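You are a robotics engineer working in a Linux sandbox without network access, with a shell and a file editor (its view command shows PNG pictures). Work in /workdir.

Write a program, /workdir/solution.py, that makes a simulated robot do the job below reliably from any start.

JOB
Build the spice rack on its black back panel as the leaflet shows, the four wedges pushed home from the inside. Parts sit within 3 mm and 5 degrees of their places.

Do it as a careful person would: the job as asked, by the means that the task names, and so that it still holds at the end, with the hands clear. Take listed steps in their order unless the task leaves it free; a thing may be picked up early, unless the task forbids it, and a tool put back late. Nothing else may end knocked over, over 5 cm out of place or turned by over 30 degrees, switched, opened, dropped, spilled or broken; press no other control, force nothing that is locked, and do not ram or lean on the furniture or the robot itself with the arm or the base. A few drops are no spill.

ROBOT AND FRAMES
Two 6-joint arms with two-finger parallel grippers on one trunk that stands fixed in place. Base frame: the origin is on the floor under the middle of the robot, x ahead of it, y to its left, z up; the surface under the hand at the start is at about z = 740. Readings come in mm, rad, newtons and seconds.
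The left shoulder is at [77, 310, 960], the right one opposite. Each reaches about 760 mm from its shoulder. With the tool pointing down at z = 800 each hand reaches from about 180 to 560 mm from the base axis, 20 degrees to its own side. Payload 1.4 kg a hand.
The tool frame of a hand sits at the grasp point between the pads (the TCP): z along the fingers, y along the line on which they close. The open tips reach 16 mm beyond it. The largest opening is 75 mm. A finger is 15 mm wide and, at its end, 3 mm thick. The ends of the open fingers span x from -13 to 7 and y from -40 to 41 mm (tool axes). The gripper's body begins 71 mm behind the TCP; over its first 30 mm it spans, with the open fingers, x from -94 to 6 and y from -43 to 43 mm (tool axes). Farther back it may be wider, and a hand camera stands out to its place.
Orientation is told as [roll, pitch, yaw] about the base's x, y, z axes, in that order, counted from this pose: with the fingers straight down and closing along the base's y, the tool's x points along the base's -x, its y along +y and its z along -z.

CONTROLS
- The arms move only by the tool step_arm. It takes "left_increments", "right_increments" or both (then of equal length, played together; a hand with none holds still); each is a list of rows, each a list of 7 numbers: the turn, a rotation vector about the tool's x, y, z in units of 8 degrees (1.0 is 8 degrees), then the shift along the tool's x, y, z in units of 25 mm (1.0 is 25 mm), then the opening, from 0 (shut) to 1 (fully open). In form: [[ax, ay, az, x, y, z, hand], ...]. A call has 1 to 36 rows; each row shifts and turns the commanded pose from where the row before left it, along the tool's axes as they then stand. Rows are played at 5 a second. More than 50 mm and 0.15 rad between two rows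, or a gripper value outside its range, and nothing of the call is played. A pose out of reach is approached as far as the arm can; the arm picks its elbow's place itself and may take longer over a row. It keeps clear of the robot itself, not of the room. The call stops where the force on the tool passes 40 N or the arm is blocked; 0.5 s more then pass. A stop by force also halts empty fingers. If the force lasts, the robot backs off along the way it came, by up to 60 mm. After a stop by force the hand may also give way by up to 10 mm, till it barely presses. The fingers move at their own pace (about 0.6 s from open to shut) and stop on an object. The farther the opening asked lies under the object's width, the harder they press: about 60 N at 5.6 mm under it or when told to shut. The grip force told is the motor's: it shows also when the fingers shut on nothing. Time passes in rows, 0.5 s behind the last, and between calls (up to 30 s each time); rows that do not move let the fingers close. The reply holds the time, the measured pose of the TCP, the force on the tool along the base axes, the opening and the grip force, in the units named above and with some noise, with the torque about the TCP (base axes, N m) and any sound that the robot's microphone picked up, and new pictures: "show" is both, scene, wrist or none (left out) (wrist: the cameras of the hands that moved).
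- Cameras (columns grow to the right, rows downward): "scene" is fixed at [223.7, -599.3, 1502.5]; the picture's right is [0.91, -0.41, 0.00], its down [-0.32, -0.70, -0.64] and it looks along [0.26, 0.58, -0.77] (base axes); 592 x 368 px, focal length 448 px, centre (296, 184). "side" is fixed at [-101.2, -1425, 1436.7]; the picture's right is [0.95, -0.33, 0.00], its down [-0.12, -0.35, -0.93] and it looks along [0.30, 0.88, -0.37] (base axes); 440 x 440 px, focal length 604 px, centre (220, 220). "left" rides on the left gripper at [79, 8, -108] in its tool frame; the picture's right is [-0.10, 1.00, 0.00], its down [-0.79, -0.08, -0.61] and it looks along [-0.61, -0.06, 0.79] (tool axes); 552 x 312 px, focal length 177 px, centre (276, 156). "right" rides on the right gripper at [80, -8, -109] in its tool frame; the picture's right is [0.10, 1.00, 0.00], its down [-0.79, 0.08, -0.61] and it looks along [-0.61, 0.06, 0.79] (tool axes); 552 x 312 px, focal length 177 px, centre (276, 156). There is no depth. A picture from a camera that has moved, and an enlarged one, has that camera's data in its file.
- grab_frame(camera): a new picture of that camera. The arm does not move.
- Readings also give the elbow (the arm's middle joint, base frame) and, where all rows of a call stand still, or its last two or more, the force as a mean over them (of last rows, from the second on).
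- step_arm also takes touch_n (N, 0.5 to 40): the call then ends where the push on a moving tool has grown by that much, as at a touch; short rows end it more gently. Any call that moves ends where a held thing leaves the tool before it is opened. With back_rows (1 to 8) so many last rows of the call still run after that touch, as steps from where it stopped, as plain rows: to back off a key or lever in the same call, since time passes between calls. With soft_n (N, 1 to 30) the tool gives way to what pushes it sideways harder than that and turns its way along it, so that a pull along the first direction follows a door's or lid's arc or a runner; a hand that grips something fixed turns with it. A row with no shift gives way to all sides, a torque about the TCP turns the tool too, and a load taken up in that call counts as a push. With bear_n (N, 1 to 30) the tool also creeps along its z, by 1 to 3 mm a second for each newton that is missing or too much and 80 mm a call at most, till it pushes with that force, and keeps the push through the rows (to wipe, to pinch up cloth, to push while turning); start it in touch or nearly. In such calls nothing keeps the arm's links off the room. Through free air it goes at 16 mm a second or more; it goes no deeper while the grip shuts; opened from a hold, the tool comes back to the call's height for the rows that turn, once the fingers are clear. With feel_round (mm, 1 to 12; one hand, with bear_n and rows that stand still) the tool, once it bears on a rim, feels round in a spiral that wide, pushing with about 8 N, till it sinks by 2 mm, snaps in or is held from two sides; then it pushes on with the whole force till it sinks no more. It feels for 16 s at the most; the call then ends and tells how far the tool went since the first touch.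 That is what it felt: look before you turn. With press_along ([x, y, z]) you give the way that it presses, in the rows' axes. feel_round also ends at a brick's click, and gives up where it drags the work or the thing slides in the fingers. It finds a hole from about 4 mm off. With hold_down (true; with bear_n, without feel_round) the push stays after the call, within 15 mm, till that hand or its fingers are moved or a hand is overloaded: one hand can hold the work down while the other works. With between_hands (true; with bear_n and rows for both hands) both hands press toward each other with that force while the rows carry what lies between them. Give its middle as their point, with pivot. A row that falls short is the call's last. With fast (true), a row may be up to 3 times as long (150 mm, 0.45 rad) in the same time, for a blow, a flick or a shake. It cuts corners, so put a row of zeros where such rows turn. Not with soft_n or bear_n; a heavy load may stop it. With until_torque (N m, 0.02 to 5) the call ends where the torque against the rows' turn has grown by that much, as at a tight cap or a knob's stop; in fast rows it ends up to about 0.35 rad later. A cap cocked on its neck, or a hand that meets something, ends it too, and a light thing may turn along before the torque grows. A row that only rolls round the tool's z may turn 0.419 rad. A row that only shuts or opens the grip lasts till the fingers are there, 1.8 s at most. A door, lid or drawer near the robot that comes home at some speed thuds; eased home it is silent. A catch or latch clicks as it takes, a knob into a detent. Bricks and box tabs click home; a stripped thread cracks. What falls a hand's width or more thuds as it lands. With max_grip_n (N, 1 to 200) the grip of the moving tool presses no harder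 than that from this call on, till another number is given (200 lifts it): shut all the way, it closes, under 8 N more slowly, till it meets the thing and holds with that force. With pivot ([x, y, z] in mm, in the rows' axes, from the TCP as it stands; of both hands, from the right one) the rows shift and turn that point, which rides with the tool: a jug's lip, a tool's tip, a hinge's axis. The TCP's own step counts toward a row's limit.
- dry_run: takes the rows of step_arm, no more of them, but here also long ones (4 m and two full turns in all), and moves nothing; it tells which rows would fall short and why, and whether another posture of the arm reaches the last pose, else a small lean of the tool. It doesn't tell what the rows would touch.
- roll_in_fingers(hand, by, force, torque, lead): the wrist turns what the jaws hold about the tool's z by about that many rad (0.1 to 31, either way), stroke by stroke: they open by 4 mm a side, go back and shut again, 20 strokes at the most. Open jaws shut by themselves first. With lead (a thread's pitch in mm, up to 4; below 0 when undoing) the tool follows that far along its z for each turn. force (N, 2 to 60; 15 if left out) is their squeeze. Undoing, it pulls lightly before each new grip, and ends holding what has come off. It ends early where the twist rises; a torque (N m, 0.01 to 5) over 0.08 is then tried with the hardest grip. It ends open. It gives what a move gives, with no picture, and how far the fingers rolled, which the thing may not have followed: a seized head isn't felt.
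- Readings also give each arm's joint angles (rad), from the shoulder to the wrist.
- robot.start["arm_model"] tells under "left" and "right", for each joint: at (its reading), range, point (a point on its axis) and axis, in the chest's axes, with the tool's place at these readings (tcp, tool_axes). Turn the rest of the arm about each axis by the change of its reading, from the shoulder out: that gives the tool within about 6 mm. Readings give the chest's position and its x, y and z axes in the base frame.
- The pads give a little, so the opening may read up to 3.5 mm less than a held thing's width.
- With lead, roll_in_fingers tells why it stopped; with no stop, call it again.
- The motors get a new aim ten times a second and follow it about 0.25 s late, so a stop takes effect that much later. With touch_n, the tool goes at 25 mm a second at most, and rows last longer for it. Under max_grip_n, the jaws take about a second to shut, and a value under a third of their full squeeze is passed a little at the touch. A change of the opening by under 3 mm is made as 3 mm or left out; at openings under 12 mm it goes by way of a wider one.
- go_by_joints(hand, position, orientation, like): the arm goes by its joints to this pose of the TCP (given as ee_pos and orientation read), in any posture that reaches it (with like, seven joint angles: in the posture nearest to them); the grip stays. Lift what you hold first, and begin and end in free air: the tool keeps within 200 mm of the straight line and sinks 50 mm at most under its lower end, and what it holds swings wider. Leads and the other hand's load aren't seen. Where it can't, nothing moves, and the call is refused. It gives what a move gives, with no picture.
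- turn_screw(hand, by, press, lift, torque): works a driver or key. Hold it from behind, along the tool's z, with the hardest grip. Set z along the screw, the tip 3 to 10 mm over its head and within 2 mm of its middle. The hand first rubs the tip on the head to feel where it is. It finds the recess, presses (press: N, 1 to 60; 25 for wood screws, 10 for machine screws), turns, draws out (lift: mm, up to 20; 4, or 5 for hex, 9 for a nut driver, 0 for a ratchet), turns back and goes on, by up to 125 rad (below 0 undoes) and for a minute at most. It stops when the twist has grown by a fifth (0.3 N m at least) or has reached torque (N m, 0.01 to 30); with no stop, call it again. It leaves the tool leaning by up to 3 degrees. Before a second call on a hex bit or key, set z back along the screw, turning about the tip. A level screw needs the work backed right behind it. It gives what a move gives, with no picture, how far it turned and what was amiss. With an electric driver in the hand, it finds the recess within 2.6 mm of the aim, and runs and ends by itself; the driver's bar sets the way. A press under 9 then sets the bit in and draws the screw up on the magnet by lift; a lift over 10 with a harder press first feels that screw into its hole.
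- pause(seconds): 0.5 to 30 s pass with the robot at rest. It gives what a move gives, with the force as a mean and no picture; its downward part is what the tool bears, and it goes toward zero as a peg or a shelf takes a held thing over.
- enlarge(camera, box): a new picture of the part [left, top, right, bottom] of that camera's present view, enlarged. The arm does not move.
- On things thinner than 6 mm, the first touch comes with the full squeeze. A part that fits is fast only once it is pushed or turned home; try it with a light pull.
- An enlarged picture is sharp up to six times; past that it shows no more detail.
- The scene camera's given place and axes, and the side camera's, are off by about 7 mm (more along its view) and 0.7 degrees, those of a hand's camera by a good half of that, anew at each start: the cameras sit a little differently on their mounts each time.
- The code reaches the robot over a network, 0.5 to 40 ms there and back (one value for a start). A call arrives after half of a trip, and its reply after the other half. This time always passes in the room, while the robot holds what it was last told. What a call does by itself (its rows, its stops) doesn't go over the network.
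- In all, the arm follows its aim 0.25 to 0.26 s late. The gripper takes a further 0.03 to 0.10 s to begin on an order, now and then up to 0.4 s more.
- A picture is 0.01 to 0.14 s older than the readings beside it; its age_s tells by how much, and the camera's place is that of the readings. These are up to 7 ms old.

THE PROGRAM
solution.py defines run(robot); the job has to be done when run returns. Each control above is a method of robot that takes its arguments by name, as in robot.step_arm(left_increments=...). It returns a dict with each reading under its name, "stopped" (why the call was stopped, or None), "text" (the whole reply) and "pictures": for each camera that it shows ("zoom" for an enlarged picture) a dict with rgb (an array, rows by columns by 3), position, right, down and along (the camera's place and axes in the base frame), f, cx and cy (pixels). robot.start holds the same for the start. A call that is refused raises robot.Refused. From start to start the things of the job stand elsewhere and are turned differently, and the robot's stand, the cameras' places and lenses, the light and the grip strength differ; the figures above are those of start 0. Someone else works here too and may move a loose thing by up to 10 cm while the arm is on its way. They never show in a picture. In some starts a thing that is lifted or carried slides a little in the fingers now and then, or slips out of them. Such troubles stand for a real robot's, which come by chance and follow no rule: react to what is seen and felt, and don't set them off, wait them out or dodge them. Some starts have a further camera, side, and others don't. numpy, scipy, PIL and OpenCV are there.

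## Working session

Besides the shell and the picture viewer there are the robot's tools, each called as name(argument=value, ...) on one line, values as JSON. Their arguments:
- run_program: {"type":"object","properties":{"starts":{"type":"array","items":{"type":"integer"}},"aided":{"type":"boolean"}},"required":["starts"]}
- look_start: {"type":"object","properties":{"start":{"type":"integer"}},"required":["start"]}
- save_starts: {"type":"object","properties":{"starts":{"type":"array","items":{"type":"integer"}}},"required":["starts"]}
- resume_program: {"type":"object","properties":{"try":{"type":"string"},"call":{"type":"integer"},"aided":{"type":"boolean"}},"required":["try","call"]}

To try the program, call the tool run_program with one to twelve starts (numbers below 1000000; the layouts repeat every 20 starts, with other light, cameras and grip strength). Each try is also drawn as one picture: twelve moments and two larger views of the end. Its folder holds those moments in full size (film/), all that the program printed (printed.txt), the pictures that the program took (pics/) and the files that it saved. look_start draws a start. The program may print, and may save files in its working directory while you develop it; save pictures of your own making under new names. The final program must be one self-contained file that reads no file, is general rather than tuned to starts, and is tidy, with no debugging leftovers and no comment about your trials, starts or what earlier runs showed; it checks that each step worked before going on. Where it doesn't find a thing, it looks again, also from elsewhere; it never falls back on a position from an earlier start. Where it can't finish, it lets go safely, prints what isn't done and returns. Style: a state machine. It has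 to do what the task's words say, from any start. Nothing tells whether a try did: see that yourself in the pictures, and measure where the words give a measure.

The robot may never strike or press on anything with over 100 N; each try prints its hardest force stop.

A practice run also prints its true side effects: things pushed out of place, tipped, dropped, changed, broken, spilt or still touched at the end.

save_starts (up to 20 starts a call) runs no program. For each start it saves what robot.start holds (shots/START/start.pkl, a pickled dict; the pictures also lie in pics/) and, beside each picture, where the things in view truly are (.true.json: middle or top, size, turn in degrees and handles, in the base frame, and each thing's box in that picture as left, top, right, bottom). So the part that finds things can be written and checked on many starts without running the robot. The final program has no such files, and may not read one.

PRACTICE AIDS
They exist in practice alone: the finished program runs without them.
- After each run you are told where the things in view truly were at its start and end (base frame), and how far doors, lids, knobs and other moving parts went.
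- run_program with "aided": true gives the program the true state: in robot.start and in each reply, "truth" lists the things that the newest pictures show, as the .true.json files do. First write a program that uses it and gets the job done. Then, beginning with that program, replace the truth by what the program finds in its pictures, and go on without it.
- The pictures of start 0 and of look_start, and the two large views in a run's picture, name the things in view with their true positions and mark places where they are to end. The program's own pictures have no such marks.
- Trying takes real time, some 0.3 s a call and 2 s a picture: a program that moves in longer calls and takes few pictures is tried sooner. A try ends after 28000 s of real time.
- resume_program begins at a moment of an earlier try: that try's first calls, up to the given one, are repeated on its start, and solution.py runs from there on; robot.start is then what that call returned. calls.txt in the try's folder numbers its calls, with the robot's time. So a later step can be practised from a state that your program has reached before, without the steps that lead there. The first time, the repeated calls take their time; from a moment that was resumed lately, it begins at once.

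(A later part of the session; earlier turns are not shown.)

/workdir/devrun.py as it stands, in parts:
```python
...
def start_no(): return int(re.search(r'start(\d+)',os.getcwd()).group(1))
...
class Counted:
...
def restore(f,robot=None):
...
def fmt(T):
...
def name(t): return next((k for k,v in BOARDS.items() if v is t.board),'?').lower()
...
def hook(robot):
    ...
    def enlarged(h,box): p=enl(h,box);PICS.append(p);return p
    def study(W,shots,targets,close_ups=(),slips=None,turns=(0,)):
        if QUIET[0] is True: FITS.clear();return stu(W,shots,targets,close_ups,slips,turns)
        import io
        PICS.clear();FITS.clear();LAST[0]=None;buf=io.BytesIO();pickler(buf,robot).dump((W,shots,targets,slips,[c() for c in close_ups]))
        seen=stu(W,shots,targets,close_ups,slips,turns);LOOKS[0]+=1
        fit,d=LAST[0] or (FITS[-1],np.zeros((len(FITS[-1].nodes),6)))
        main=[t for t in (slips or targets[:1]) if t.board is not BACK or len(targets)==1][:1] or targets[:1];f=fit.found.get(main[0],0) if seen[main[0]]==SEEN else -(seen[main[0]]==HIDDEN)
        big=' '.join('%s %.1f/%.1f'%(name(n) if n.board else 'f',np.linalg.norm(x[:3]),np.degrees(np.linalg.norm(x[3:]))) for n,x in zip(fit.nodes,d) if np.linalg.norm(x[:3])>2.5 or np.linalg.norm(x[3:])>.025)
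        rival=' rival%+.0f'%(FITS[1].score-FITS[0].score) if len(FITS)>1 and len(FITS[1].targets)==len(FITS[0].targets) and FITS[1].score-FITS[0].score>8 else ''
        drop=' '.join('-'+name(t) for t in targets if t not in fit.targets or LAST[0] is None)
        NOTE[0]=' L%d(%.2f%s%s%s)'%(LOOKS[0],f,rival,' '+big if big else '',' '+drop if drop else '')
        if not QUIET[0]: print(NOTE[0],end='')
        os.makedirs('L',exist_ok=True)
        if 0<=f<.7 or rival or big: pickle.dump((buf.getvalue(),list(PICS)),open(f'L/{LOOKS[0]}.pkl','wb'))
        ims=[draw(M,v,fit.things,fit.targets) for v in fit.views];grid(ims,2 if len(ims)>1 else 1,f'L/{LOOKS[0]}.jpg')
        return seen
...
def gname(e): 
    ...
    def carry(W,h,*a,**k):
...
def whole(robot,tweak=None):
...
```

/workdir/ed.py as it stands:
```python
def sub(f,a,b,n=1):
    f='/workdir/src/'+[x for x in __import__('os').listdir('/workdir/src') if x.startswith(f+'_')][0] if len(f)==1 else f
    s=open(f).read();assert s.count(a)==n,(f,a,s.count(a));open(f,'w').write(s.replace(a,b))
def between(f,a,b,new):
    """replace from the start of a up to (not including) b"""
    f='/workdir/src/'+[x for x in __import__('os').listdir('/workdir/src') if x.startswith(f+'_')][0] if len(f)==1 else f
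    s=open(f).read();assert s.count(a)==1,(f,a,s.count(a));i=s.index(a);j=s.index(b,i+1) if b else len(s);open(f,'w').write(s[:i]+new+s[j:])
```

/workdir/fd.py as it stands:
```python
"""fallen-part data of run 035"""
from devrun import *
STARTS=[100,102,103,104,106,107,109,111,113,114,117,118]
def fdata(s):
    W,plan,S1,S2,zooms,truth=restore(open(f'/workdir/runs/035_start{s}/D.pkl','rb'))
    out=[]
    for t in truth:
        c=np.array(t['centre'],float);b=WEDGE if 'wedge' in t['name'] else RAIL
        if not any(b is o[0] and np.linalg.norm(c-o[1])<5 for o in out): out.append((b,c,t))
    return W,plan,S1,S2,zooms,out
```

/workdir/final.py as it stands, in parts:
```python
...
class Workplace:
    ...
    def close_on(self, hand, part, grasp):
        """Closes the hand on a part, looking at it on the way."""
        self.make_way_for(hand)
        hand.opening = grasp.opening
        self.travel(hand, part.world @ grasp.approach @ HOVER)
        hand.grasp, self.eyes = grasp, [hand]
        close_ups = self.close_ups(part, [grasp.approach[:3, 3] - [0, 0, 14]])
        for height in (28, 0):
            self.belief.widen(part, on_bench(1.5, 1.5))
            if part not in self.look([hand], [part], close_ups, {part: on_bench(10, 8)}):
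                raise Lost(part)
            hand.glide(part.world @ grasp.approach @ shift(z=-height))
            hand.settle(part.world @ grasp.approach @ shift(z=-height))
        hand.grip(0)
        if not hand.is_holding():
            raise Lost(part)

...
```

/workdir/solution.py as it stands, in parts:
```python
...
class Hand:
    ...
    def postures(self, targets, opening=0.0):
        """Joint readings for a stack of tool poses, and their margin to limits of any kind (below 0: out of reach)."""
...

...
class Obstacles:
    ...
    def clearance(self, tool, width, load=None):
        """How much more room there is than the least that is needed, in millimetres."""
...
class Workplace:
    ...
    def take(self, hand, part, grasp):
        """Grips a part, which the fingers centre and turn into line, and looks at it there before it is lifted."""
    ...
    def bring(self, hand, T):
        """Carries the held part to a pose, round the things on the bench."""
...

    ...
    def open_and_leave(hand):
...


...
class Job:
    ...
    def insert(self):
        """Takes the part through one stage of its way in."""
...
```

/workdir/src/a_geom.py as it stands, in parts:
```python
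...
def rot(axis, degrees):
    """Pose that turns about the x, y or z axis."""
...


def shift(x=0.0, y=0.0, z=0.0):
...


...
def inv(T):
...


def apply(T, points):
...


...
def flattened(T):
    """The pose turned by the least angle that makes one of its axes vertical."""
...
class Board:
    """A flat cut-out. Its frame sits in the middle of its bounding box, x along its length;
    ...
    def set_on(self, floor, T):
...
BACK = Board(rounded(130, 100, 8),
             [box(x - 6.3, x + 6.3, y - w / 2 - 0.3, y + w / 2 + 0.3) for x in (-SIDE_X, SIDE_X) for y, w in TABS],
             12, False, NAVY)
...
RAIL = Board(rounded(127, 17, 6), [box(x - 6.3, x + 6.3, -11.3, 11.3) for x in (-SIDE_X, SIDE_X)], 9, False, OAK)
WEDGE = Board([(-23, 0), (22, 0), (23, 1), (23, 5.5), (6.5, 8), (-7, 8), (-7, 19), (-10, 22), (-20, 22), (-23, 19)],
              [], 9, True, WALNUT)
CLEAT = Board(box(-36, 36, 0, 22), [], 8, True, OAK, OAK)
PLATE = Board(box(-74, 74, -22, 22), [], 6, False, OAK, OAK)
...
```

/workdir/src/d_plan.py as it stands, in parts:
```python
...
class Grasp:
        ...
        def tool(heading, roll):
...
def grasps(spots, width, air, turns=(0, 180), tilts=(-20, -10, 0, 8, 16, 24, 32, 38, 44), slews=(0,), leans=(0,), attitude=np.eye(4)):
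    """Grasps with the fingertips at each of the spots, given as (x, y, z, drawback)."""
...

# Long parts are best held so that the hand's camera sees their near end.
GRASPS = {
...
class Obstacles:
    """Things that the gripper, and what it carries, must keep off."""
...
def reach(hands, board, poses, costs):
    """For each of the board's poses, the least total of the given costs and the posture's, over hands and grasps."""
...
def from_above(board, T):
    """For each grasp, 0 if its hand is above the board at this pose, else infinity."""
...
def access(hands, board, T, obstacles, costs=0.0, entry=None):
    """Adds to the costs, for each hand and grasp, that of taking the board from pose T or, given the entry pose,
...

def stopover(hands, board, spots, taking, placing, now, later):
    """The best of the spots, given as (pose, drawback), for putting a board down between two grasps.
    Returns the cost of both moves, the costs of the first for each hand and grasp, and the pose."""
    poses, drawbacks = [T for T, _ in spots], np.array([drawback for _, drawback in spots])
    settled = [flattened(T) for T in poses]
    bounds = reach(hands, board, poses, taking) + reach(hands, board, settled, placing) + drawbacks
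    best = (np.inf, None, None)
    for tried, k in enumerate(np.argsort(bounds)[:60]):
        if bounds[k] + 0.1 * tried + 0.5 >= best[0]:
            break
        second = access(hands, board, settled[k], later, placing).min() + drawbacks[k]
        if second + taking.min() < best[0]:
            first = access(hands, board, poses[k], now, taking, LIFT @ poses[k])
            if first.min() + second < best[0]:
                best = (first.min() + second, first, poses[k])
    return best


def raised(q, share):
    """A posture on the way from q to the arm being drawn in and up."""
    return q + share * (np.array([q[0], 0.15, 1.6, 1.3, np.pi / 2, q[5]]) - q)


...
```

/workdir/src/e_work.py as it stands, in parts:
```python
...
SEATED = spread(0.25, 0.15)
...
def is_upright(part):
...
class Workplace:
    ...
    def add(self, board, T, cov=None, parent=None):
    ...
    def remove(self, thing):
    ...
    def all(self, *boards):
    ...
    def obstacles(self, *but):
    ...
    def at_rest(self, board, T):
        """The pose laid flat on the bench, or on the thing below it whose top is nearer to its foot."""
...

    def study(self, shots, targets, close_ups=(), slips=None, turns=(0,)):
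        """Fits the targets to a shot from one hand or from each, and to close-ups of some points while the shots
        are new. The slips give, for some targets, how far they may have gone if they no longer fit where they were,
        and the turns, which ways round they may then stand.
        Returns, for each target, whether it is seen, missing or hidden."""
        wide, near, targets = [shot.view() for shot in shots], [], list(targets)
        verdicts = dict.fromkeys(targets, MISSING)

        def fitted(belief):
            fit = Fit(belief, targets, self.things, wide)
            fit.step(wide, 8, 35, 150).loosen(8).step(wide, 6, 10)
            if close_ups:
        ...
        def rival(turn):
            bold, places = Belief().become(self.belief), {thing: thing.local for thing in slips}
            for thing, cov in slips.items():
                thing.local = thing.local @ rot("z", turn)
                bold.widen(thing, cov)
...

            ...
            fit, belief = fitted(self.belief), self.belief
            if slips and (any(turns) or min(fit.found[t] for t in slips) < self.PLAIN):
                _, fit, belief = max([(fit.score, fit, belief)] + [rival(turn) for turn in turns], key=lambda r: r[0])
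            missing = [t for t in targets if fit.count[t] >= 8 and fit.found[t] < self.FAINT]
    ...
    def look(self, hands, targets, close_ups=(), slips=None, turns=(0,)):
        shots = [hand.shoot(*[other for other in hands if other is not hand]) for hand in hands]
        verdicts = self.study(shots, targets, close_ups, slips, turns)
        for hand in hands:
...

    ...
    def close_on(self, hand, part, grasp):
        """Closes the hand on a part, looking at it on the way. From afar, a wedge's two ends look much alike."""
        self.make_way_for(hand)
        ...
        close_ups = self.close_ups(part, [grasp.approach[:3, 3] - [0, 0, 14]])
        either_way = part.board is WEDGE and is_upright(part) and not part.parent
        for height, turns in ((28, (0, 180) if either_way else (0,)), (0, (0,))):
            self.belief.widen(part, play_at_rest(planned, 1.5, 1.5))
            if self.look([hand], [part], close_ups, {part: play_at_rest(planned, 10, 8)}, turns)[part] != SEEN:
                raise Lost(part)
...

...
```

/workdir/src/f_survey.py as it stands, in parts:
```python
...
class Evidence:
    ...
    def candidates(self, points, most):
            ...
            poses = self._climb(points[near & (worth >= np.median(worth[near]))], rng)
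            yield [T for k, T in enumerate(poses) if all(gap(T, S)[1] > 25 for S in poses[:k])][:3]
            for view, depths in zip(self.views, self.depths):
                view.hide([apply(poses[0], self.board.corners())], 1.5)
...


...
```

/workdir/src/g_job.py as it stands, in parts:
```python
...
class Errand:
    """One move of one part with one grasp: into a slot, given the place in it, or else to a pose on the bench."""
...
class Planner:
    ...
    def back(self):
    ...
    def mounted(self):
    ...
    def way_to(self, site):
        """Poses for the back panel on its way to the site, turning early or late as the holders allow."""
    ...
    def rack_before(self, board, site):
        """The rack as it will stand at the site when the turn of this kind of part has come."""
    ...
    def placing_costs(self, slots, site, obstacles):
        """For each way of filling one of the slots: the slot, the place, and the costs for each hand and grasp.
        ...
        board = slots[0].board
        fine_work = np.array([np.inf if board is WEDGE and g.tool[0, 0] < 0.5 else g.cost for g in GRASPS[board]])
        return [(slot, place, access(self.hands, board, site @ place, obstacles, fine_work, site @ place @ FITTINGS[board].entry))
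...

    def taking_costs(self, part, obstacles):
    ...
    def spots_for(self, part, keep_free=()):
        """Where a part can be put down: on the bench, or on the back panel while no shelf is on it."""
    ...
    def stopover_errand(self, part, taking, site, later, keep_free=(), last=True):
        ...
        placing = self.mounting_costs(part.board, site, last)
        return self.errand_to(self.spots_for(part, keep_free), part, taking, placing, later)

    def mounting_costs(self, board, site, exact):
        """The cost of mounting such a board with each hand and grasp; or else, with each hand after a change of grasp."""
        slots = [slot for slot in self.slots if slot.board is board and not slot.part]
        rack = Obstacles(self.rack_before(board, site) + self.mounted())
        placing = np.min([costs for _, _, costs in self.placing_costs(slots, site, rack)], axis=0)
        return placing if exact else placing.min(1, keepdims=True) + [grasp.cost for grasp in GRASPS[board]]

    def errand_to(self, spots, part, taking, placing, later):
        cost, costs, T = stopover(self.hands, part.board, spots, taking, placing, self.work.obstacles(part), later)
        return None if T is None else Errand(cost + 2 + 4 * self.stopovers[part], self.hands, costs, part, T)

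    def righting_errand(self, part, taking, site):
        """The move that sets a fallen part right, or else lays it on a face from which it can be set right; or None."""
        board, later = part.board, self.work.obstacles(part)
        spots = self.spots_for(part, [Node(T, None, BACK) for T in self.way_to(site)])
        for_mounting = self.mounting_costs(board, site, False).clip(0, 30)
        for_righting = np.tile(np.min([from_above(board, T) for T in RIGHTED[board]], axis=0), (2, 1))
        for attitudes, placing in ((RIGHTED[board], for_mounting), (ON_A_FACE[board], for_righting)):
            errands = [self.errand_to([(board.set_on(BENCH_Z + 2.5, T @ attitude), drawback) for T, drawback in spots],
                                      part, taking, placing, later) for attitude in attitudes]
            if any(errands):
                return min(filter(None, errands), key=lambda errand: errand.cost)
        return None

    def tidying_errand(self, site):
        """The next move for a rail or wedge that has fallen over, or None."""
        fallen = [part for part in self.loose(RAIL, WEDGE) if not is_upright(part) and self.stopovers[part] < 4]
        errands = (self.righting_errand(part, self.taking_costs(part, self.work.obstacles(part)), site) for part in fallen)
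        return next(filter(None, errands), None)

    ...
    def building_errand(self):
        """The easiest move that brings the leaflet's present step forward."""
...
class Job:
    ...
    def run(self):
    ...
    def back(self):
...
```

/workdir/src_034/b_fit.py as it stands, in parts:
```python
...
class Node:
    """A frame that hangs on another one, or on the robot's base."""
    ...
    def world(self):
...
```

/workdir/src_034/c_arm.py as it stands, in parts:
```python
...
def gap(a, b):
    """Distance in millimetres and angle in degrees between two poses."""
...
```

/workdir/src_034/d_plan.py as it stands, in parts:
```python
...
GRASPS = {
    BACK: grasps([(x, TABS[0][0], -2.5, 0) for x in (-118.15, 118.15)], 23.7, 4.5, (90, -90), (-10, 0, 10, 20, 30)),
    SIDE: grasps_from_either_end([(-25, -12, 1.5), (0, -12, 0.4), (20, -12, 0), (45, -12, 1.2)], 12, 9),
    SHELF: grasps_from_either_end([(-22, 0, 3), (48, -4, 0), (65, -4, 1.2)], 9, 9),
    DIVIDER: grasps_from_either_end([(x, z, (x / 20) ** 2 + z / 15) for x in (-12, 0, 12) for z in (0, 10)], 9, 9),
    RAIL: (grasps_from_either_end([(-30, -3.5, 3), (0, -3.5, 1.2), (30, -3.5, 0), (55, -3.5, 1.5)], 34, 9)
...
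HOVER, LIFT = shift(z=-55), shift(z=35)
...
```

```bash
cd /workdir; cat > e11.py <<'E'
from ed import *
sub('a','''CLEAT = Board(''','''# A wedge is easily mistaken for itself turned end for end or, lying, for itself on its other face.
END_FOR_END = rot("z", 180)
OTHER_FACE = shift(23, 0, -8) @ rot("y", 13) @ rot("x", 180) @ rot("y", -13) @ shift(-23, 0, 8)
CLEAT = Board(''')
sub('e','''slips=None, turns=(0,)):
        """Fits''','''slips=None, twins=()):
        """Fits''')
sub('e','''        and the turns, which ways round they may then stand.''','''        and the twins, the turns of theirs that they might be mistaken for.''')
sub('e','''thing.local = thing.local @ rot("z", turn)''','''thing.local = thing.local @ turn''')
sub('e','''            if slips and (any(turns) or min(fit.found[t] for t in slips) < self.PLAIN):
                _, fit, belief = max([(fit.score, fit, belief)] + [rival(turn) for turn in turns], key=lambda r: r[0])''',
'''            if slips and (twins or min(fit.found[t] for t in slips) < self.PLAIN):
                _, fit, belief = max([(fit.score, fit, belief), *map(rival, [np.eye(4), *twins])], key=lambda r: r[0])''')
sub('e','''slips=None, turns=(0,)):
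        shots''','''slips=None, twins=()):
        shots''')
sub('e','close_ups, slips, turns)','close_ups, slips, twins)')
sub('e','''on the way. From afar, a wedge's two ends look much alike."""''','''on the way."""''')
sub('e','''        either_way = part.board is WEDGE and is_upright(part) and not part.parent
        for height, turns in ((28, (0, 180) if either_way else (0,)), (0, (0,))):
''','''        doubts = [END_FOR_END if is_upright(part) else OTHER_FACE] if part.board is WEDGE and not part.parent else []
        for height, twins in ((28, doubts), (0, [])):
''')
sub('e','10, 8)}, turns)','10, 8)}, twins)')
sub('f','''            yield [T for k, T in enumerate(poses) if all(gap(T, S)[1] > 25 for S in poses[:k])][:3]
''','''            poses[1:1] = [poses[0] @ OTHER_FACE] if self.board is WEDGE else []
            yield [T for k, T in enumerate(poses) if all(gap(T, S)[1] > 25 for S in poses[:k])][:4]
''')
E
python3 e11.py; sed -i 's/slips=None,turns=(0,))/slips=None,turns=())/' devrun.py
cat > t28.py <<'E'
from fd import *
for s in map(int,sys.argv[1:]):
    W,plan=restore(open(f'v/found{s}.pkl','rb'));plan.distrust={board: np.zeros((2, len(c))) for board, c in GRASPS.items()}
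    wedges,rails=W.all(WEDGE),W.all(RAIL);W.things=[t for t in W.things if t not in wedges+rails];site=W.back.world
    def show(p):
        W.things.append(p);t=time.time();tk=plan.taking_costs(p,W.obstacles(p));e=None;out=''
        for step in range(4):
            e=plan.tidying_errand(site)
            if e is None:
                try: e=plan.building_errand()
                except Setback: out+=' STUCK';break
            out+=' [%s c%.0f %s]'%(gname(e),e.cost,'SLOT' if e.slot else fmt(e.target))
            if e.slot: break
            p.local=W.at_rest(p.board,e.target);plan.stopovers[p]+=1
        W.things.remove(p);return '%.0fs take %.0f'%(time.time()-t,tk.min())+out
    for p in rails: a=fmt(p.world);print(s,'rail',a,show(p),flush=True)
    for slot in plan.slots:
        if slot.board is RAIL: slot.place=slot.places[0];slot.part=W.add(RAIL,slot.place,SEATED,W.back)
    for p in wedges: a=fmt(p.world);print(s,'wedge',a,'inrack' if (np.abs(apply(inv(site),p.world[:3,3])[:2])<(125,98)).all() else '',show(p),flush=True)
E
export OMP_NUM_THREADS=1 OPENBLAS_NUM_THREADS=1; (timeout 570 python3 t28.py 100 102 103 104 106 107 > v/a.txt 2>&1 & timeout 570 python3 t28.py 109 111 113 114 117 118 > v/b.txt 2>&1; wait); cat v/a.txt v/b.txt | sed 's/\.[0-9]//g; s/right /R /g; s/left /L /g; s/wedge u/u/g; s/rail u/u/g'
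```

```text
100 rail (463 -81 800 | -17 -24 -137) 19s take 3 [R u55 turn180 tilt32 c8 (560 -360 747 | 0 0 -165)] [R u30 turn180 tilt8 c1 SLOT]
100 rail (398 208 750 | 0 -0 -120) 5s take 0 [L u30 turn180 tilt8 c1 SLOT]
100 wedge (607 191 744 | -90 -0 154)  134s take 6 [L u-15 turn-150 tilt0 c22 (440 336 747 | -90 0 150)] [L u0 turn-90 tilt-46 c22 (324 280 754 | -12 0 180)] [L u-18 turn180 tilt8 c1 SLOT]
100 wedge (542 -65 751 | -0 -0 91)  4s take 1 [R u-18 turn180 tilt8 c4 SLOT]
102 rail (506 150 772 | -0 0 162) 4s take 2 [L u30 turn180 tilt16 c2 SLOT]
102 rail (524 -254 772 | -0 0 -25) 3s take 2 [R u-55 turn0 tilt8 c5 SLOT]
102 wedge (406 276 750 | -0 0 118)  16s take 2 [L u-4 turn180 tilt8 c6 (360 300 751 | 0 0 180)] [L u-18 turn180 tilt8 c1 SLOT]
102 wedge (322 -191 744 | -90 -0 -149)  70s take 6 [R u0 turn90 tilt56 c23 (464 -364 754 | -12 0 -60)] [R u-18 turn0 tilt8 c8 (360 -280 751 | 0 0 90)] [R u-18 turn180 tilt4 c1 SLOT]
102 wedge (411 -310 751 | 0 -0 -114)  15s take 1 [R u-18 turn180 tilt24 c6 (372 -444 751 | 0 0 -150)] [R u-18 turn180 tilt8 c1 SLOT]
102 wedge (603 193 744 | -90 -0 -84)  93s take 6 [L u0 turn-90 tilt60 c22 (320 200 749 | -102 0 -30)] [L u0 turn90 tilt56 c22 (316 -268 754 | -12 0 -150)] [R u-18 turn180 tilt4 c1 SLOT]
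103 rail (310 -212 744 | 0 -0 104) 5s take 1 [R u-30 turn0 tilt8 c2 SLOT]
103 rail (314 112 750 | -0 -0 73) 5s take 1 [L u30 turn180 tilt24 c2 SLOT]
103 wedge (400 232 756 | -0 -0 92)  16s take 6 [L u-15 turn180 tilt44 slew32 c15 (440 336 751 | 0 0 180)] [L u-18 turn180 tilt8 c1 SLOT]
103 wedge (530 245 748 | 90 -14 177)  138s take 6 [L u-15 turn150 tilt0 c22 (600 192 749 | 102 0 -150)] [L u0 turn90 tilt-46 c22 (360 332 754 | 12 0 30)] [L u-18 turn0 tilt8 c12 (280 132 751 | 0 0 -120)] [L u-18 turn180 tilt8 c1 SLOT]
103 wedge (487 -158 762 | -0 -0 4)  16s take 7 [R u0 turn-90 tilt-20 c16 (360 -444 751 | 0 0 150)] [R u-18 turn180 tilt8 c1 SLOT]
109 rail (531 182 771 | -0 0 158) 4s take 2 [L u55 turn180 tilt16 c6 SLOT]
109 rail (441 -328 750 | 0 0 11) 4s take 0 [R u-30 turn0 tilt8 c1 SLOT]
109 wedge (448 -283 757 | -0 -0 160)  14s take 3 [R u-4 turn180 tilt38 c9 (440 -360 751 | 0 0 120)] [R u-18 turn180 tilt8 c1 SLOT]
109 wedge (578 -263 748 | -66 2 104)  32s take inf STUCK
109 wedge (463 -6 756 | 90 0 -25) inrack 34s take inf STUCK
111 rail (405 134 765 | 0 4 -129) 4s take 0 [L u30 turn180 tilt8 c1 SLOT]
111 rail (343 -416 744 | -0 0 91) 3s take 1 [R u30 turn180 tilt8 c1 SLOT]
111 wedge (434 -250 757 | -0 0 110)  3s take 1 [R u-18 turn180 tilt8 c2 SLOT]
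111 wedge (568 -315 750 | 90 0 99)  117s take 6 [R u-15 turn0 tilt0 c21 (544 -416 749 | 102 0 -90)] [R u0 turn90 tilt-46 c22 (324 -280 754 | 12 0 180)] [R u-18 turn180 tilt4 c1 SLOT]
111 wedge (378 -33 756 | -90 0 -99) inrack 31s take inf STUCK
113 rail (389 216 750 | -0 -0 61) 5s take 0 [L u-30 turn0 tilt8 c1 SLOT]
113 rail (531 -157 754 | 0 4 10) 4s take 2 [R u0 turn0 tilt8 c6 SLOT]
113 wedge (436 -265 750 | -90 -0 -39)  116s take 6 [R u-15 turn-0 tilt0 c21 (520 -360 749 | -102 0 60)] [R u0 turn-90 tilt-46 c22 (360 -360 754 | -12 0 180)] [R u-18 turn180 tilt8 c1 SLOT]
113 wedge (498 207 778 | 0 0 29)  14s take 1 [L u-18 turn0 tilt8 c5 (300 280 751 | 0 0 -90)] [L u-18 turn180 tilt8 c1 SLOT]
113 wedge (375 -388 751 | -0 0 128)  3s take 0 [R u-18 turn180 tilt8 c1 SLOT]
114 rail (465 -322 757 | -18 -3 -169) 78s take 0 [R u30 turn180 tilt8 c4 (440 -368 747 | 0 0 180)] [R u30 turn180 tilt8 c1 SLOT]
```

```bash
cd /workdir; cat > e12.py <<'E'
from ed import *
sub('d','''    poses, drawbacks = [T for T, _ in spots], np.array([drawback for _, drawback in spots])
    settled = [flattened(T) for T in poses]
    bounds = reach(hands, board, poses, taking) + reach(hands, board, settled, placing) + drawbacks
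    best = (np.inf, None, None)
''','''    poses, drawbacks = [T for T, _ in spots], np.array([drawback for _, drawback in spots])
    settled, bounds = np.array([flattened(T) for T in poses]), reach(hands, board, poses, taking) + drawbacks
    bounds[np.isfinite(bounds)] += reach(hands, board, settled[np.isfinite(bounds)], placing)
    best = (np.inf, None, None)
''')
E
python3 e12.py; cat > t29.py <<'E'
from fd import *
import cProfile,pstats
W,plan=restore(open(f'v/found100.pkl','rb'));plan.distrust={board: np.zeros((2, len(c))) for board, c in GRASPS.items()}
wedges,rails=W.all(WEDGE),W.all(RAIL);W.things=[t for t in W.things if t not in wedges[1:]+rails];site=W.back.world
print(len(GRASPS[WEDGE]),len(plan.spots_for(wedges[0])))
cProfile.run('e=plan.tidying_errand(site)','v/p.out');pstats.Stats('v/p.out').sort_stats('cumtime').print_stats(18)
E
export OMP_NUM_THREADS=1 OPENBLAS_NUM_THREADS=1; python3 t29.py | cut -c1-150
```

```text
356 684
Sat Dec 26 06:27:40 2026    v/p.out

         2941437 function calls (2941367 primitive calls) in 10.089 seconds

   Ordered by: cumulative time
   List reduced from 214 to 18 due to restriction <18>

   ncalls  tottime  percall  cumtime  percall filename:lineno(function)
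        1    0.000    0.000   10.089   10.089 {built-in method builtins.exec}
        1    0.000    0.000   10.089   10.089 <string>:1(<module>)
        1    0.000    0.000   10.089   10.089 /workdir/src/g_job.py:241(tidying_errand)
        2    0.000    0.000   10.089    5.044 /workdir/src/g_job.py:244(<genexpr>)
        1    0.000    0.000   10.089   10.089 {built-in method builtins.next}
        1    0.015    0.015    9.868    9.868 /workdir/src/g_job.py:228(righting_errand)
      163    0.076    0.000    7.932    0.049 /workdir/src/d_plan.py:129(access)
        9    0.000    0.000    7.716    0.857 /workdir/src/g_job.py:224(errand_to)
        9    0.009    0.001    7.711    0.857 /workdir/src/d_plan.py:151(stopover)
      332    0.014    0.000    4.862    0.015 /workdir/src/c_arm.py:236(postures)
     3155    0.848    0.000    3.896    0.001 /workdir/src/d_plan.py:86(clearance)
      332    0.753    0.002    3.444    0.010 /workdir/src/c_arm.py:61(solve)
        1    0.000    0.000    1.888    1.888 /workdir/src/g_job.py:217(mounting_costs)
        1    0.000    0.000    1.887    1.887 /workdir/src/g_job.py:191(placing_costs)
    99172    1.838    0.000    1.838    0.000 {method 'reduce' of 'numpy.ufunc' objects}
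     5227    1.361    0.000    1.828    0.000 /workdir/src/c_arm.py:35(_walk)
     3567    0.121    0.000    1.759    0.000 /workdir/src/c_arm.py:47(jacobian)
    18930    0.405    0.000    1.379    0.000 /workdir/src/c_arm.py:111(distance)
```

```bash
cd /workdir; export OMP_NUM_THREADS=1 OPENBLAS_NUM_THREADS=1; (timeout 570 python3 t28.py 104 106 107 114 117 118 > v/a.txt 2>&1 & timeout 570 python3 mock.py 0 2 3 5 7 10 13 17 > v/b.txt 2>&1; wait); cat v/a.txt | sed 's/\.[0-9]//g; s/right /R /g; s/left /L /g; s/wedge u/u/g; s/rail u/u/g'; cat v/b.txt
```

```text
104 rail (528 -245 772 | 0 -0 158) 5s take 2 [R u55 turn180 tilt16 c5 SLOT]
104 rail (368 -306 744 | -0 0 -76) 5s take 1 [R u-30 turn0 tilt8 c1 SLOT]
104 wedge (389 85 756 | -90 -0 -167) inrack 7s take inf STUCK
104 wedge (493 175 780 | -16 -37 -90)  117s take 3 [L u-15 turn0 tilt0 c10 (360 168 758 | 0 -12 -90)] [L u-18 turn180 tilt0 c2 SLOT]
104 wedge (477 -62 756 | 90 0 -159) inrack 5s take inf STUCK
104 wedge (572 111 744 | -90 -0 -88)  52s take 8 [L u3 turn-15 tilt0 c24 (360 312 749 | -102 0 0)] [L u0 turn90 tilt56 c22 (360 288 754 | -12 0 -150)] [L u-18 turn180 tilt4 c1 SLOT]
106 rail (282 -248 744 | 0 -0 84) 5s take 1 [R u-30 turn0 tilt8 c2 SLOT]
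106 rail (429 -305 747 | -13 -0 173) 103s take 6 [R u60 turn180 tilt16 c14 (440 -392 747 | 0 0 -165)] [R u30 turn180 tilt8 c1 SLOT]
106 wedge (345 239 744 | 90 -0 49)  65s take 6 [L u0 turn6 tilt90 c20 (280 152 749 | 102 0 150)] [L u0 turn6 tilt90 c25 (280 152 749 | 102 0 150)] [L u0 turn-90 tilt56 c26 (360 336 754 | 12 0 150)] [L u-18 turn180 tilt8 c1 SLOT]
106 wedge (570 189 744 | -90 -0 -174)  78s take 6 [L u0 turn-90 tilt75 c21 (280 200 749 | -102 0 180)] [R u0 turn-90 tilt-46 c23 (360 -360 754 | -12 0 0)] [R u-18 turn0 tilt8 c12 (360 -440 751 | 0 0 60)] [R u-18 turn180 tilt4 c1 SLOT]
106 wedge (557 -201 744 | -90 -0 55)  72s take 6 [R u-15 turn-15 tilt0 c21 (440 -408 749 | -102 0 30)] [R u0 turn-90 tilt-46 c22 (360 -360 754 | -12 0 0)] [R u-18 turn0 tilt8 c12 (360 -440 751 | 0 0 60)] [R u-18 turn180 tilt4 c1 SLOT]
106 wedge (481 299 744 | -90 -0 0)  44s take 9 [L u0 turn90 tilt56 c19 (360 336 754 | -12 0 -30)] [L u-18 turn0 tilt8 c8 (280 200 751 | 0 0 -120)] [L u-18 turn180 tilt8 c1 SLOT]
The spice rack is built.
0 100s Lra>(396,340,180)4t8 Rra>(440,-396,180)5t8 Rba>(414,-28,-89)2t10 Lsi1t8 Lsi3t24 Rsh1t8 Rsh1t8 Ldi1t8 Rra1t8 Lra2t16 Rwe>(360,-280,89)4t8 Rwe1t4 Lwe>(360,280,-90)6t24 Lwe1t8 Lwe>(288,-200,119)6t32 Rwe2t8 Rwe>(276,200,89)9t44 Lwe2t12
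The spice rack is built.
2 78s Lra>(544,348,0)5t8 Rra>(544,-368,15)5t8 Rba>(414,-28,89)3t20 Lsi>(272,-40,-90)4t8 Rsi1t8 Lsi>(304,224,75)5t8 Lsi1t8 Rsh1t8 Rsh1t16 Ldi1t16 Rra1t8 Lra1t16 Lwe1t8 Rwe1t4 Rwe2t0 Lwe>(360,200,-90)7t32 Lwe2t8
The spice rack is built.
3 73s Rba>(414,-28,-89)2t10 Lsi1t8 Lsi3t24 Rsh1t8 Rsh1t8 Ldi1t8 Rra1t8 Rra1t8 Lwe2t0 Rwe>(360,-360,-90)4t8 Rwe1t4 Rwe>(520,-368,-90)5t16 Rwe2t8 Lwe>(440,340,180)6t24 Lwe2t12
The spice rack is built.
5 92s Lra>(440,340,180)4t8 Rra>(440,-392,180)4t8 Rba>(414,-28,89)2t10 Lsi>(272,-40,-90)4t8 Rsi1t8 Lsi>(320,192,-120)5t8 Lsi1t8 Rsh1t8 Rsh2t16 Ldi1t16 Rra1t8 Lra1t16 Rwe1t8 Lwe>(276,-280,-90)8t38 Rwe1t8 Lwe>(360,200,-90)9t38s-16 Lwe2t4 Rwe>(276,280,89)13t44s-48 Lwe2t8
The spice rack is built.
7 64s Rra>(336,-296,-59)5t16 Rba>(414,-28,-89)2t10 Lsi1t8 Lsi3t24 Rsh1t8 Rsh1t8 Ldi1t8 Rra1t8 Lra6t24 Lwe2t4 Lwe2t12 Rwe>(360,-280,89)4t8 Rwe1t4 Rwe>(360,-280,89)5t8 Rwe2t8
The spice rack is built.
10 68s Rra>(360,-408,180)18t0 Lsi1t8 Lsi2t16 Rsh1t8 Rsh1t8 Ldi1t8 Rra1t0 Lra>(256,204,-105)14t0 Rra2t8 Rwe1t8 Rwe1t8 Lwe4t16 Lwe>(360,340,180)10t0 Lwe1t8
```

```bash
cd /workdir; cat > e13.py <<'E'
from ed import *
between('d','def stopover(hands','def raised','''def stopover(hands, board, spots, release, taking, placing, now, later):
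    """The best of the spots, given as (pose, drawback), for putting a board down between two grasps. The release is
    the pose, from the spot, in which it is let go. Returns the cost of both moves, the costs of the first
    for each hand and grasp, and the pose to let go in."""
    poses, drawbacks = np.array([T for T, _ in spots]).reshape(-1, 4, 4), np.array([drawback for _, drawback in spots])
    bounds = reach(hands, board, poses @ release, taking) + drawbacks
    bounds[np.isfinite(bounds)] += reach(hands, board, poses[np.isfinite(bounds)], placing)
    best = (np.inf, None, None)
    for tried, k in enumerate(np.argsort(bounds)[:60]):
        if bounds[k] + 0.1 * tried + 0.5 >= best[0]:
            break
        first = access(hands, board, poses[k] @ release, now, taking, LIFT @ poses[k] @ release)
        if first.min() + placing.min() + drawbacks[k] < best[0]:
            cost = first.min() + access(hands, board, poses[k], later, placing).min() + drawbacks[k]
            best = min(best, (cost, first, poses[k] @ release), key=lambda choice: choice[0])
    return best


''')
between('g','    def mounting_costs(','    def tidying_errand','''    def mounting_costs(self, board, site, exact):
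        """The cost of mounting such a board with each hand and grasp; or else, with each hand after a change of grasp."""
        slots = [slot for slot in self.slots if slot.board is board and not slot.part]
        rack = Obstacles(self.rack_before(board, site) + self.mounted())
        placing = np.min([costs for _, _, costs in self.placing_costs(slots, site, rack)], axis=0)
        plain = [grasp.cost if grasp.cost < MAKESHIFT else np.inf for grasp in GRASPS[board]]
        return placing if exact else placing.min(1, keepdims=True) + plain

    def errand_to(self, spots, release, part, taking, placing, later):
        cost, costs, T = stopover(self.hands, part.board, spots, release, taking, placing, self.work.obstacles(part), later)
        return None if T is None else Errand(cost + 2 + 4 * self.stopovers[part], self.hands, costs, part, T)

    def righting_errand(self, part, taking, site):
        """The move that sets a fallen part right, or else lays it on a face from which it can be set right; or None."""
        board, later = part.board, self.work.obstacles(part)
        spots = self.spots_for(part, [Node(T, None, BACK) for T in self.way_to(site)])
        for_righting = np.tile(np.min([from_above(board, T) for T in RIGHTED[board]], axis=0), (2, 1))

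        def letting_go(attitude, placing):
            settled, released = board.set_on(-board.size[2] / 2, flattened(attitude)), board.set_on(2.5 - board.size[2] / 2, attitude)
            return self.errand_to([(T @ settled, drawback) for T, drawback in spots], inv(settled) @ released, part, taking, placing, later)

        for attitudes, placing in ((RIGHTED[board], self.mounting_costs(board, site, False)), (ON_A_FACE[board], for_righting)):
            errands = [letting_go(attitude, placing) for attitude in attitudes]
            if any(errands):
                return min(filter(None, errands), key=lambda errand: errand.cost)
        return None

''')
sub('g','self.errand_to(self.spots_for(part, keep_free), part, taking, placing, later)','self.errand_to(self.spots_for(part, keep_free), np.eye(4), part, taking, placing, later)')
sub('g','''np.inf if board is WEDGE and g.tool[0, 0] < 0.5 else g.cost for g in GRASPS[board]])''','''np.inf if board is WEDGE and (g.tool[0, 0] < 0.5 or g.cost >= MAKESHIFT) else g.cost
                              for g in GRASPS[board]])''')
sub('d','''# Long parts are best held''','''# Grasps with this drawback or more are meant for parts that have fallen.
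MAKESHIFT = 10

# Long parts are best held''')
E
python3 e13.py; grep -n "def load" -A8 dev.py; export OMP_NUM_THREADS=1 OPENBLAS_NUM_THREADS=1; nproc; uptime; ps aux --sort=-%cpu | head -4 | cut -c1-150; grep "^choose" runs/034_start{,}*/log.txt | grep rail | grep -v SLOT | cut -c1-140 | sort -u | head -30
```

```text
19:def load(parts):
20-    import types
21-    M=types.ModuleType('M');sys.modules['M']=M
22-    for p in parts:
23-        f=glob.glob(f'/workdir/src/{p}_*.py')[0]
24-        exec(compile(open(f).read(),f,'exec'),M.__dict__)
25-    return M
26-def camT(p):
27-    from scipy.spatial.transform import Rotation
1
 06:38:13 up 14:48,  0 users,  load average: 0.73, 1.62, 1.77
USER       PID %CPU %MEM    VSZ   RSS TTY      STAT START   TIME COMMAND
root      1307  0.6  0.0      0     0 ?        I    Dec25   5:44 [kdamond.0]
root         1  0.6  0.3  67464 14364 ?        S<Ll Dec25   5:41 /process_api --firecracker-init --addr 0.0.0.0:2024 --max-ws-buffer-size 32768 --bloc
runs/034_start72/log.txt:choose 14s left rail u30 turn180 tilt8 cost 5.1 from (329 102|87) to (352 244|-120)
runs/034_start72/log.txt:choose 21s right rail u-30 turn0 tilt8 cost 5.4 from (320 -213|101) to (292 -348|-90)
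runs/034_start73/log.txt:choose 17s right rail u-30 turn0 tilt16 cost 4.8 from (333 -284|85) to (588 -360|15)
runs/034_start73/log.txt:choose 5s left rail u30 turn180 tilt8 cost 5.0 from (335 207|82) to (348 240|-120)
runs/034_start74/log.txt:choose 17s left rail u30 turn180 tilt8 cost 4.8 from (292 88|92) to (284 180|75)
runs/034_start75/log.txt:choose 7s left rail u30 turn180 tilt16 cost 5.4 from (347 -180|90) to (460 336|180)
runs/034_start76/log.txt:choose 16s left rail u30 turn180 tilt8 cost 4.5 from (304 102|89) to (496 336|180)
runs/034_start76/log.txt:choose 6s right rail u0 turn0 tilt-10 cost 6.3 from (333 -195|84) to (304 -340|-90)
runs/034_start78/log.txt:choose 10s right rail u-30 turn0 tilt0 cost 4.4 from (275 -313|83) to (312 -384|-90)
runs/034_start78/log.txt:choose 5s right rail u-30 turn0 tilt8 cost 4.6 from (323 -261|88) to (300 -396|-90)
runs/034_start78/log.txt:choose 8s left rail u30 turn180 tilt8 cost 5.0 from (313 47|79) to (352 192|-120)
runs/034_start79/log.txt:choose 11s right rail u-30 turn0 tilt8 cost 4.5 from (324 -168|88) to (308 -336|-90)
runs/034_start79/log.txt:choose 6s left rail u30 turn180 tilt16 cost 5.0 from (340 120|89) to (576 336|180)
runs/034_start80/log.txt:choose 22s right rail u-30 turn0 tilt8 cost 5.6 from (311 -202|98) to (516 -380|15)
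runs/034_start80/log.txt:choose 4s left rail u30 turn180 tilt8 cost 4.5 from (329 114|103) to (412 336|180)
runs/034_start81/log.txt:choose 13s left rail u30 turn180 tilt16 cost 5.2 from (321 -204|101) to (528 288|180)
runs/034_start81/log.txt:choose 18s right rail u-30 turn0 tilt8 cost 6.2 from (297 80|91) to (284 -380|-90)
runs/034_start81/log.txt:choose 6s right rail u-30 turn0 tilt0 cost 6.5 from (285 59|88) to (284 -360|90)
runs/034_start82/log.txt:choose 14s right rail u-30 turn0 tilt8 cost 4.5 from (322 124|75) to (572 -364|0)
runs/034_start82/log.txt:choose 6s left rail u30 turn180 tilt24 cost 5.7 from (318 -215|86) to (568 336|180)
```

```bash
cd /workdir; sed -i "s#glob.glob(f'/workdir/src/{p}_\*.py')#glob.glob(f'/workdir/{__import__(\"os\").environ.get(\"SRC\",\"src\")}/{p}_*.py')#" dev.py; export OMP_NUM_THREADS=1 OPENBLAS_NUM_THREADS=1; (SRC=src_034 timeout 570 python3 mock.py 10 13 17 1 4 6 8 9 11 12 14 15 16 18 19 > v/a.txt 2>&1 & timeout 570 python3 mock.py 10 13 17 1 4 6 8 9 11 12 14 15 16 18 19 > v/b.txt 2>&1; wait); grep -v built v/a.txt; echo; grep -v built v/b.txt
```

```text
10 65s Rra>(360,-408,180)18t0 Lsi1t8 Lsi2t16 Rsh1t8 Rsh1t8 Ldi1t8 Rra1t0 Lra>(256,204,-105)14t0 Rra2t8 Rwe1t8 Rwe1t8 Lwe4t16 Lwe>(360,340,180)10t0 Lwe1t8
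13 94s Lra>(340,240,59)5t8 Rra>(440,-392,0)5t16 Rwe>(360,-324,150)4t4 Rba>(414,-28,-89)2t10 Lsi1t8 Lsi3t24 Rsh1t8 Rsh1t8 Ldi1t8 Rra1t8 Lra2t16 Rwe1t8 Rwe>(276,140,89)4t8 Lwe1t8 Lwe>(272,-40,-90)5t8 Rwe2t8 Lwe>(280,116,-120)10t32s32 Lwe2t12
17 43s Rba>(414,-28,-89)2t10 Lsi1t8 Lsi3t24 Rsh1t8 Rsh1t8 Ldi1t8 Rra1t8 Lra2t24 Lwe1t8 Rwe1t4 Rwe2t8 Lwe2t12
1 57s Lra>(408,308,0)4t8 Lra>(440,360,0)6t16 Rba>(388,-80,-89)2t10 Lsi1t8 Rsi5t32 Rsh1t8 Rsh1t8 Ldi1t8 Lra1t8 Lra2t16 Rwe1t4 Lwe1t8 Rwe1t8 Lwe>(360,200,-90)10t38 Lwe3t12
4 95s Rra>(528,-360,180)4t8 Rra>(276,236,89)7t16 Rwe>(292,-372,119)4t8 Rba>(414,-28,-89)2t10 Lsi1t8 Lsi3t24 Rsh1t8 Rsh1t8 Ldi1t8 Rra1t8 Lra2t16 Rwe1t8 Lwe1t8 Rwe>(440,-360,119)7t32s16 Rwe1t8 Lwe>(276,104,-120)8t32 Lwe2t12
6 69s Rra>(276,184,-105)5t8 Lwe>(384,340,180)4t8 Rba>(414,-28,-89)2t10 Lsi1t8 Lsi3t24 Rsh1t8 Rsh1t8 Ldi1t8 Rra1t8 Rra1t8 Lwe1t8 Rwe2t12 Lwe3t8 Lwe>(280,-40,-90)5t8 Rwe2t8
8 76s Rra>(340,240,-120)6t32 Rra>(336,-296,119)5t16 Rba>(414,-28,-89)2t10 Lsi1t8 Lsi3t24 Rsh1t8 Rsh1t8 Ldi1t8 Rra1t8 Lra2t16 Rwe1t8 Lwe1t8 Rwe>(360,-280,89)5t8 Rwe2t8 Lwe>(360,200,-149)11t0 Lwe2t12

10 66s Rra>(360,-408,180)18t0 Lsi1t8 Lsi2t16 Rsh1t8 Rsh1t8 Ldi1t8 Rra1t0 Lra>(256,204,-105)14t0 Rra2t8 Rwe1t8 Rwe1t8 Lwe4t16 Lwe>(360,340,180)10t0 Lwe1t8
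13 91s Lra>(340,240,59)5t8 Rra>(440,-392,0)5t16 Rwe>(360,-324,150)4t4 Rba>(414,-28,-89)2t10 Lsi1t8 Lsi3t24 Rsh1t8 Rsh1t8 Ldi1t8 Rra1t8 Lra2t16 Rwe1t8 Rwe>(276,140,89)4t8 Lwe1t8 Lwe>(272,-40,-90)5t8 Rwe2t8 Lwe>(280,116,-120)10t32s32 Lwe2t12
17 44s Rba>(414,-28,-89)2t10 Lsi1t8 Lsi3t24 Rsh1t8 Rsh1t8 Ldi1t8 Rra1t8 Lra2t24 Lwe1t8 Rwe1t4 Rwe2t8 Lwe2t12
1 55s Lra>(408,308,0)4t8 Lra>(440,360,0)6t16 Rba>(388,-80,-89)2t10 Lsi1t8 Rsi5t32 Rsh1t8 Rsh1t8 Ldi1t8 Lra1t8 Lra2t16 Rwe1t4 Lwe1t8 Rwe1t8 Lwe>(360,200,-90)10t38 Lwe3t12
4 96s Rra>(528,-360,180)4t8 Rra>(276,236,89)7t16 Rwe>(292,-372,119)4t8 Rba>(414,-28,-89)2t10 Lsi1t8 Lsi3t24 Rsh1t8 Rsh1t8 Ldi1t8 Rra1t8 Lra2t16 Rwe1t8 Lwe1t8 Rwe>(440,-360,119)7t32s16 Rwe1t8 Lwe>(276,104,-120)8t32 Lwe2t12
6 72s Rra>(276,184,-105)5t8 Lwe>(384,340,180)4t8 Rba>(414,-28,-89)2t10 Lsi1t8 Lsi3t24 Rsh1t8 Rsh1t8 Ldi1t8 Rra1t8 Rra1t8 Lwe1t8 Rwe2t12 Lwe3t8 Lwe>(280,-40,-90)5t8 Rwe2t8
8 77s Rra>(340,240,-120)6t32 Rra>(336,-296,119)5t16 Rba>(414,-28,-89)2t10 Lsi1t8 Lsi3t24 Rsh1t8 Rsh1t8 Ldi1t8 Rra1t8 Lra2t16 Rwe1t8 Lwe1t8 Rwe>(360,-280,89)5t8 Rwe2t8 Lwe>(360,200,-149)11t0 Lwe2t12
```

```bash
cd /workdir; cat > exp5.py <<'E'
import sys;sys.path.insert(0,'/workdir')
from devrun import *
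def drop(J,part,rng):
    W=J.work;costs=J.plan.taking_costs(part,W.obstacles(part))
    if not np.isfinite(costs.min()): return
    e=Errand(0,J.hands,costs,part,None);h=e.hand;spots=[T for T,d in J.plan.spots_for(part) if d<1.2]
    W.take(h,part,e.grasp);W.carry(h,LIFT@part.world,speed=50)
    for k in range(400):
        T=shift(z=25)@spots[rng.integers(len(spots))]@rot('x',rng.choice([-38,38]));tool=T@inv(part.local)
        if h.postures([tool],30)[1][0]>.2 and W.obstacles().clearance(tool,30)>5: break
    W.bring(h,T);print('\nDROP',name(part),fmt(part.world));h.held=None;W.remove(part);W.open_and_leave(h)
def run(robot):
    def tweak(J):
        ch=J.choose;done=[0];td=J.plan.tidying_errand;last=[None]
        def tidying(site): last[0]=td(site);return last[0]
        J.plan.tidying_errand=tidying;J.plan.clearing_errand=lambda s:None;J.plan.drawing_errand=lambda s:None;J.MOST_SETBACKS=6
        def choose():
            if not done[0]:
                done[0]=1;rng=np.random.default_rng(start_no());QUIET[0]=2
                for p in J.work.all(WEDGE)[:3]:
                    try: drop(J,p,rng)
                    except Setback as x:
                        print('\nSKIP',x)
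                        for h in J.hands:
                            if h.grasp: h.held=None;J.work.open_and_leave(h)
                return J.survey
            r=ch();print(' ',*[fmt(w.world) for w in J.work.all(WEDGE)],end='')
            return r if last[0] else None
        J.choose=choose
    whole(robot,tweak)
E
cp exp5.py solution.py
```

```text
(no output)
```

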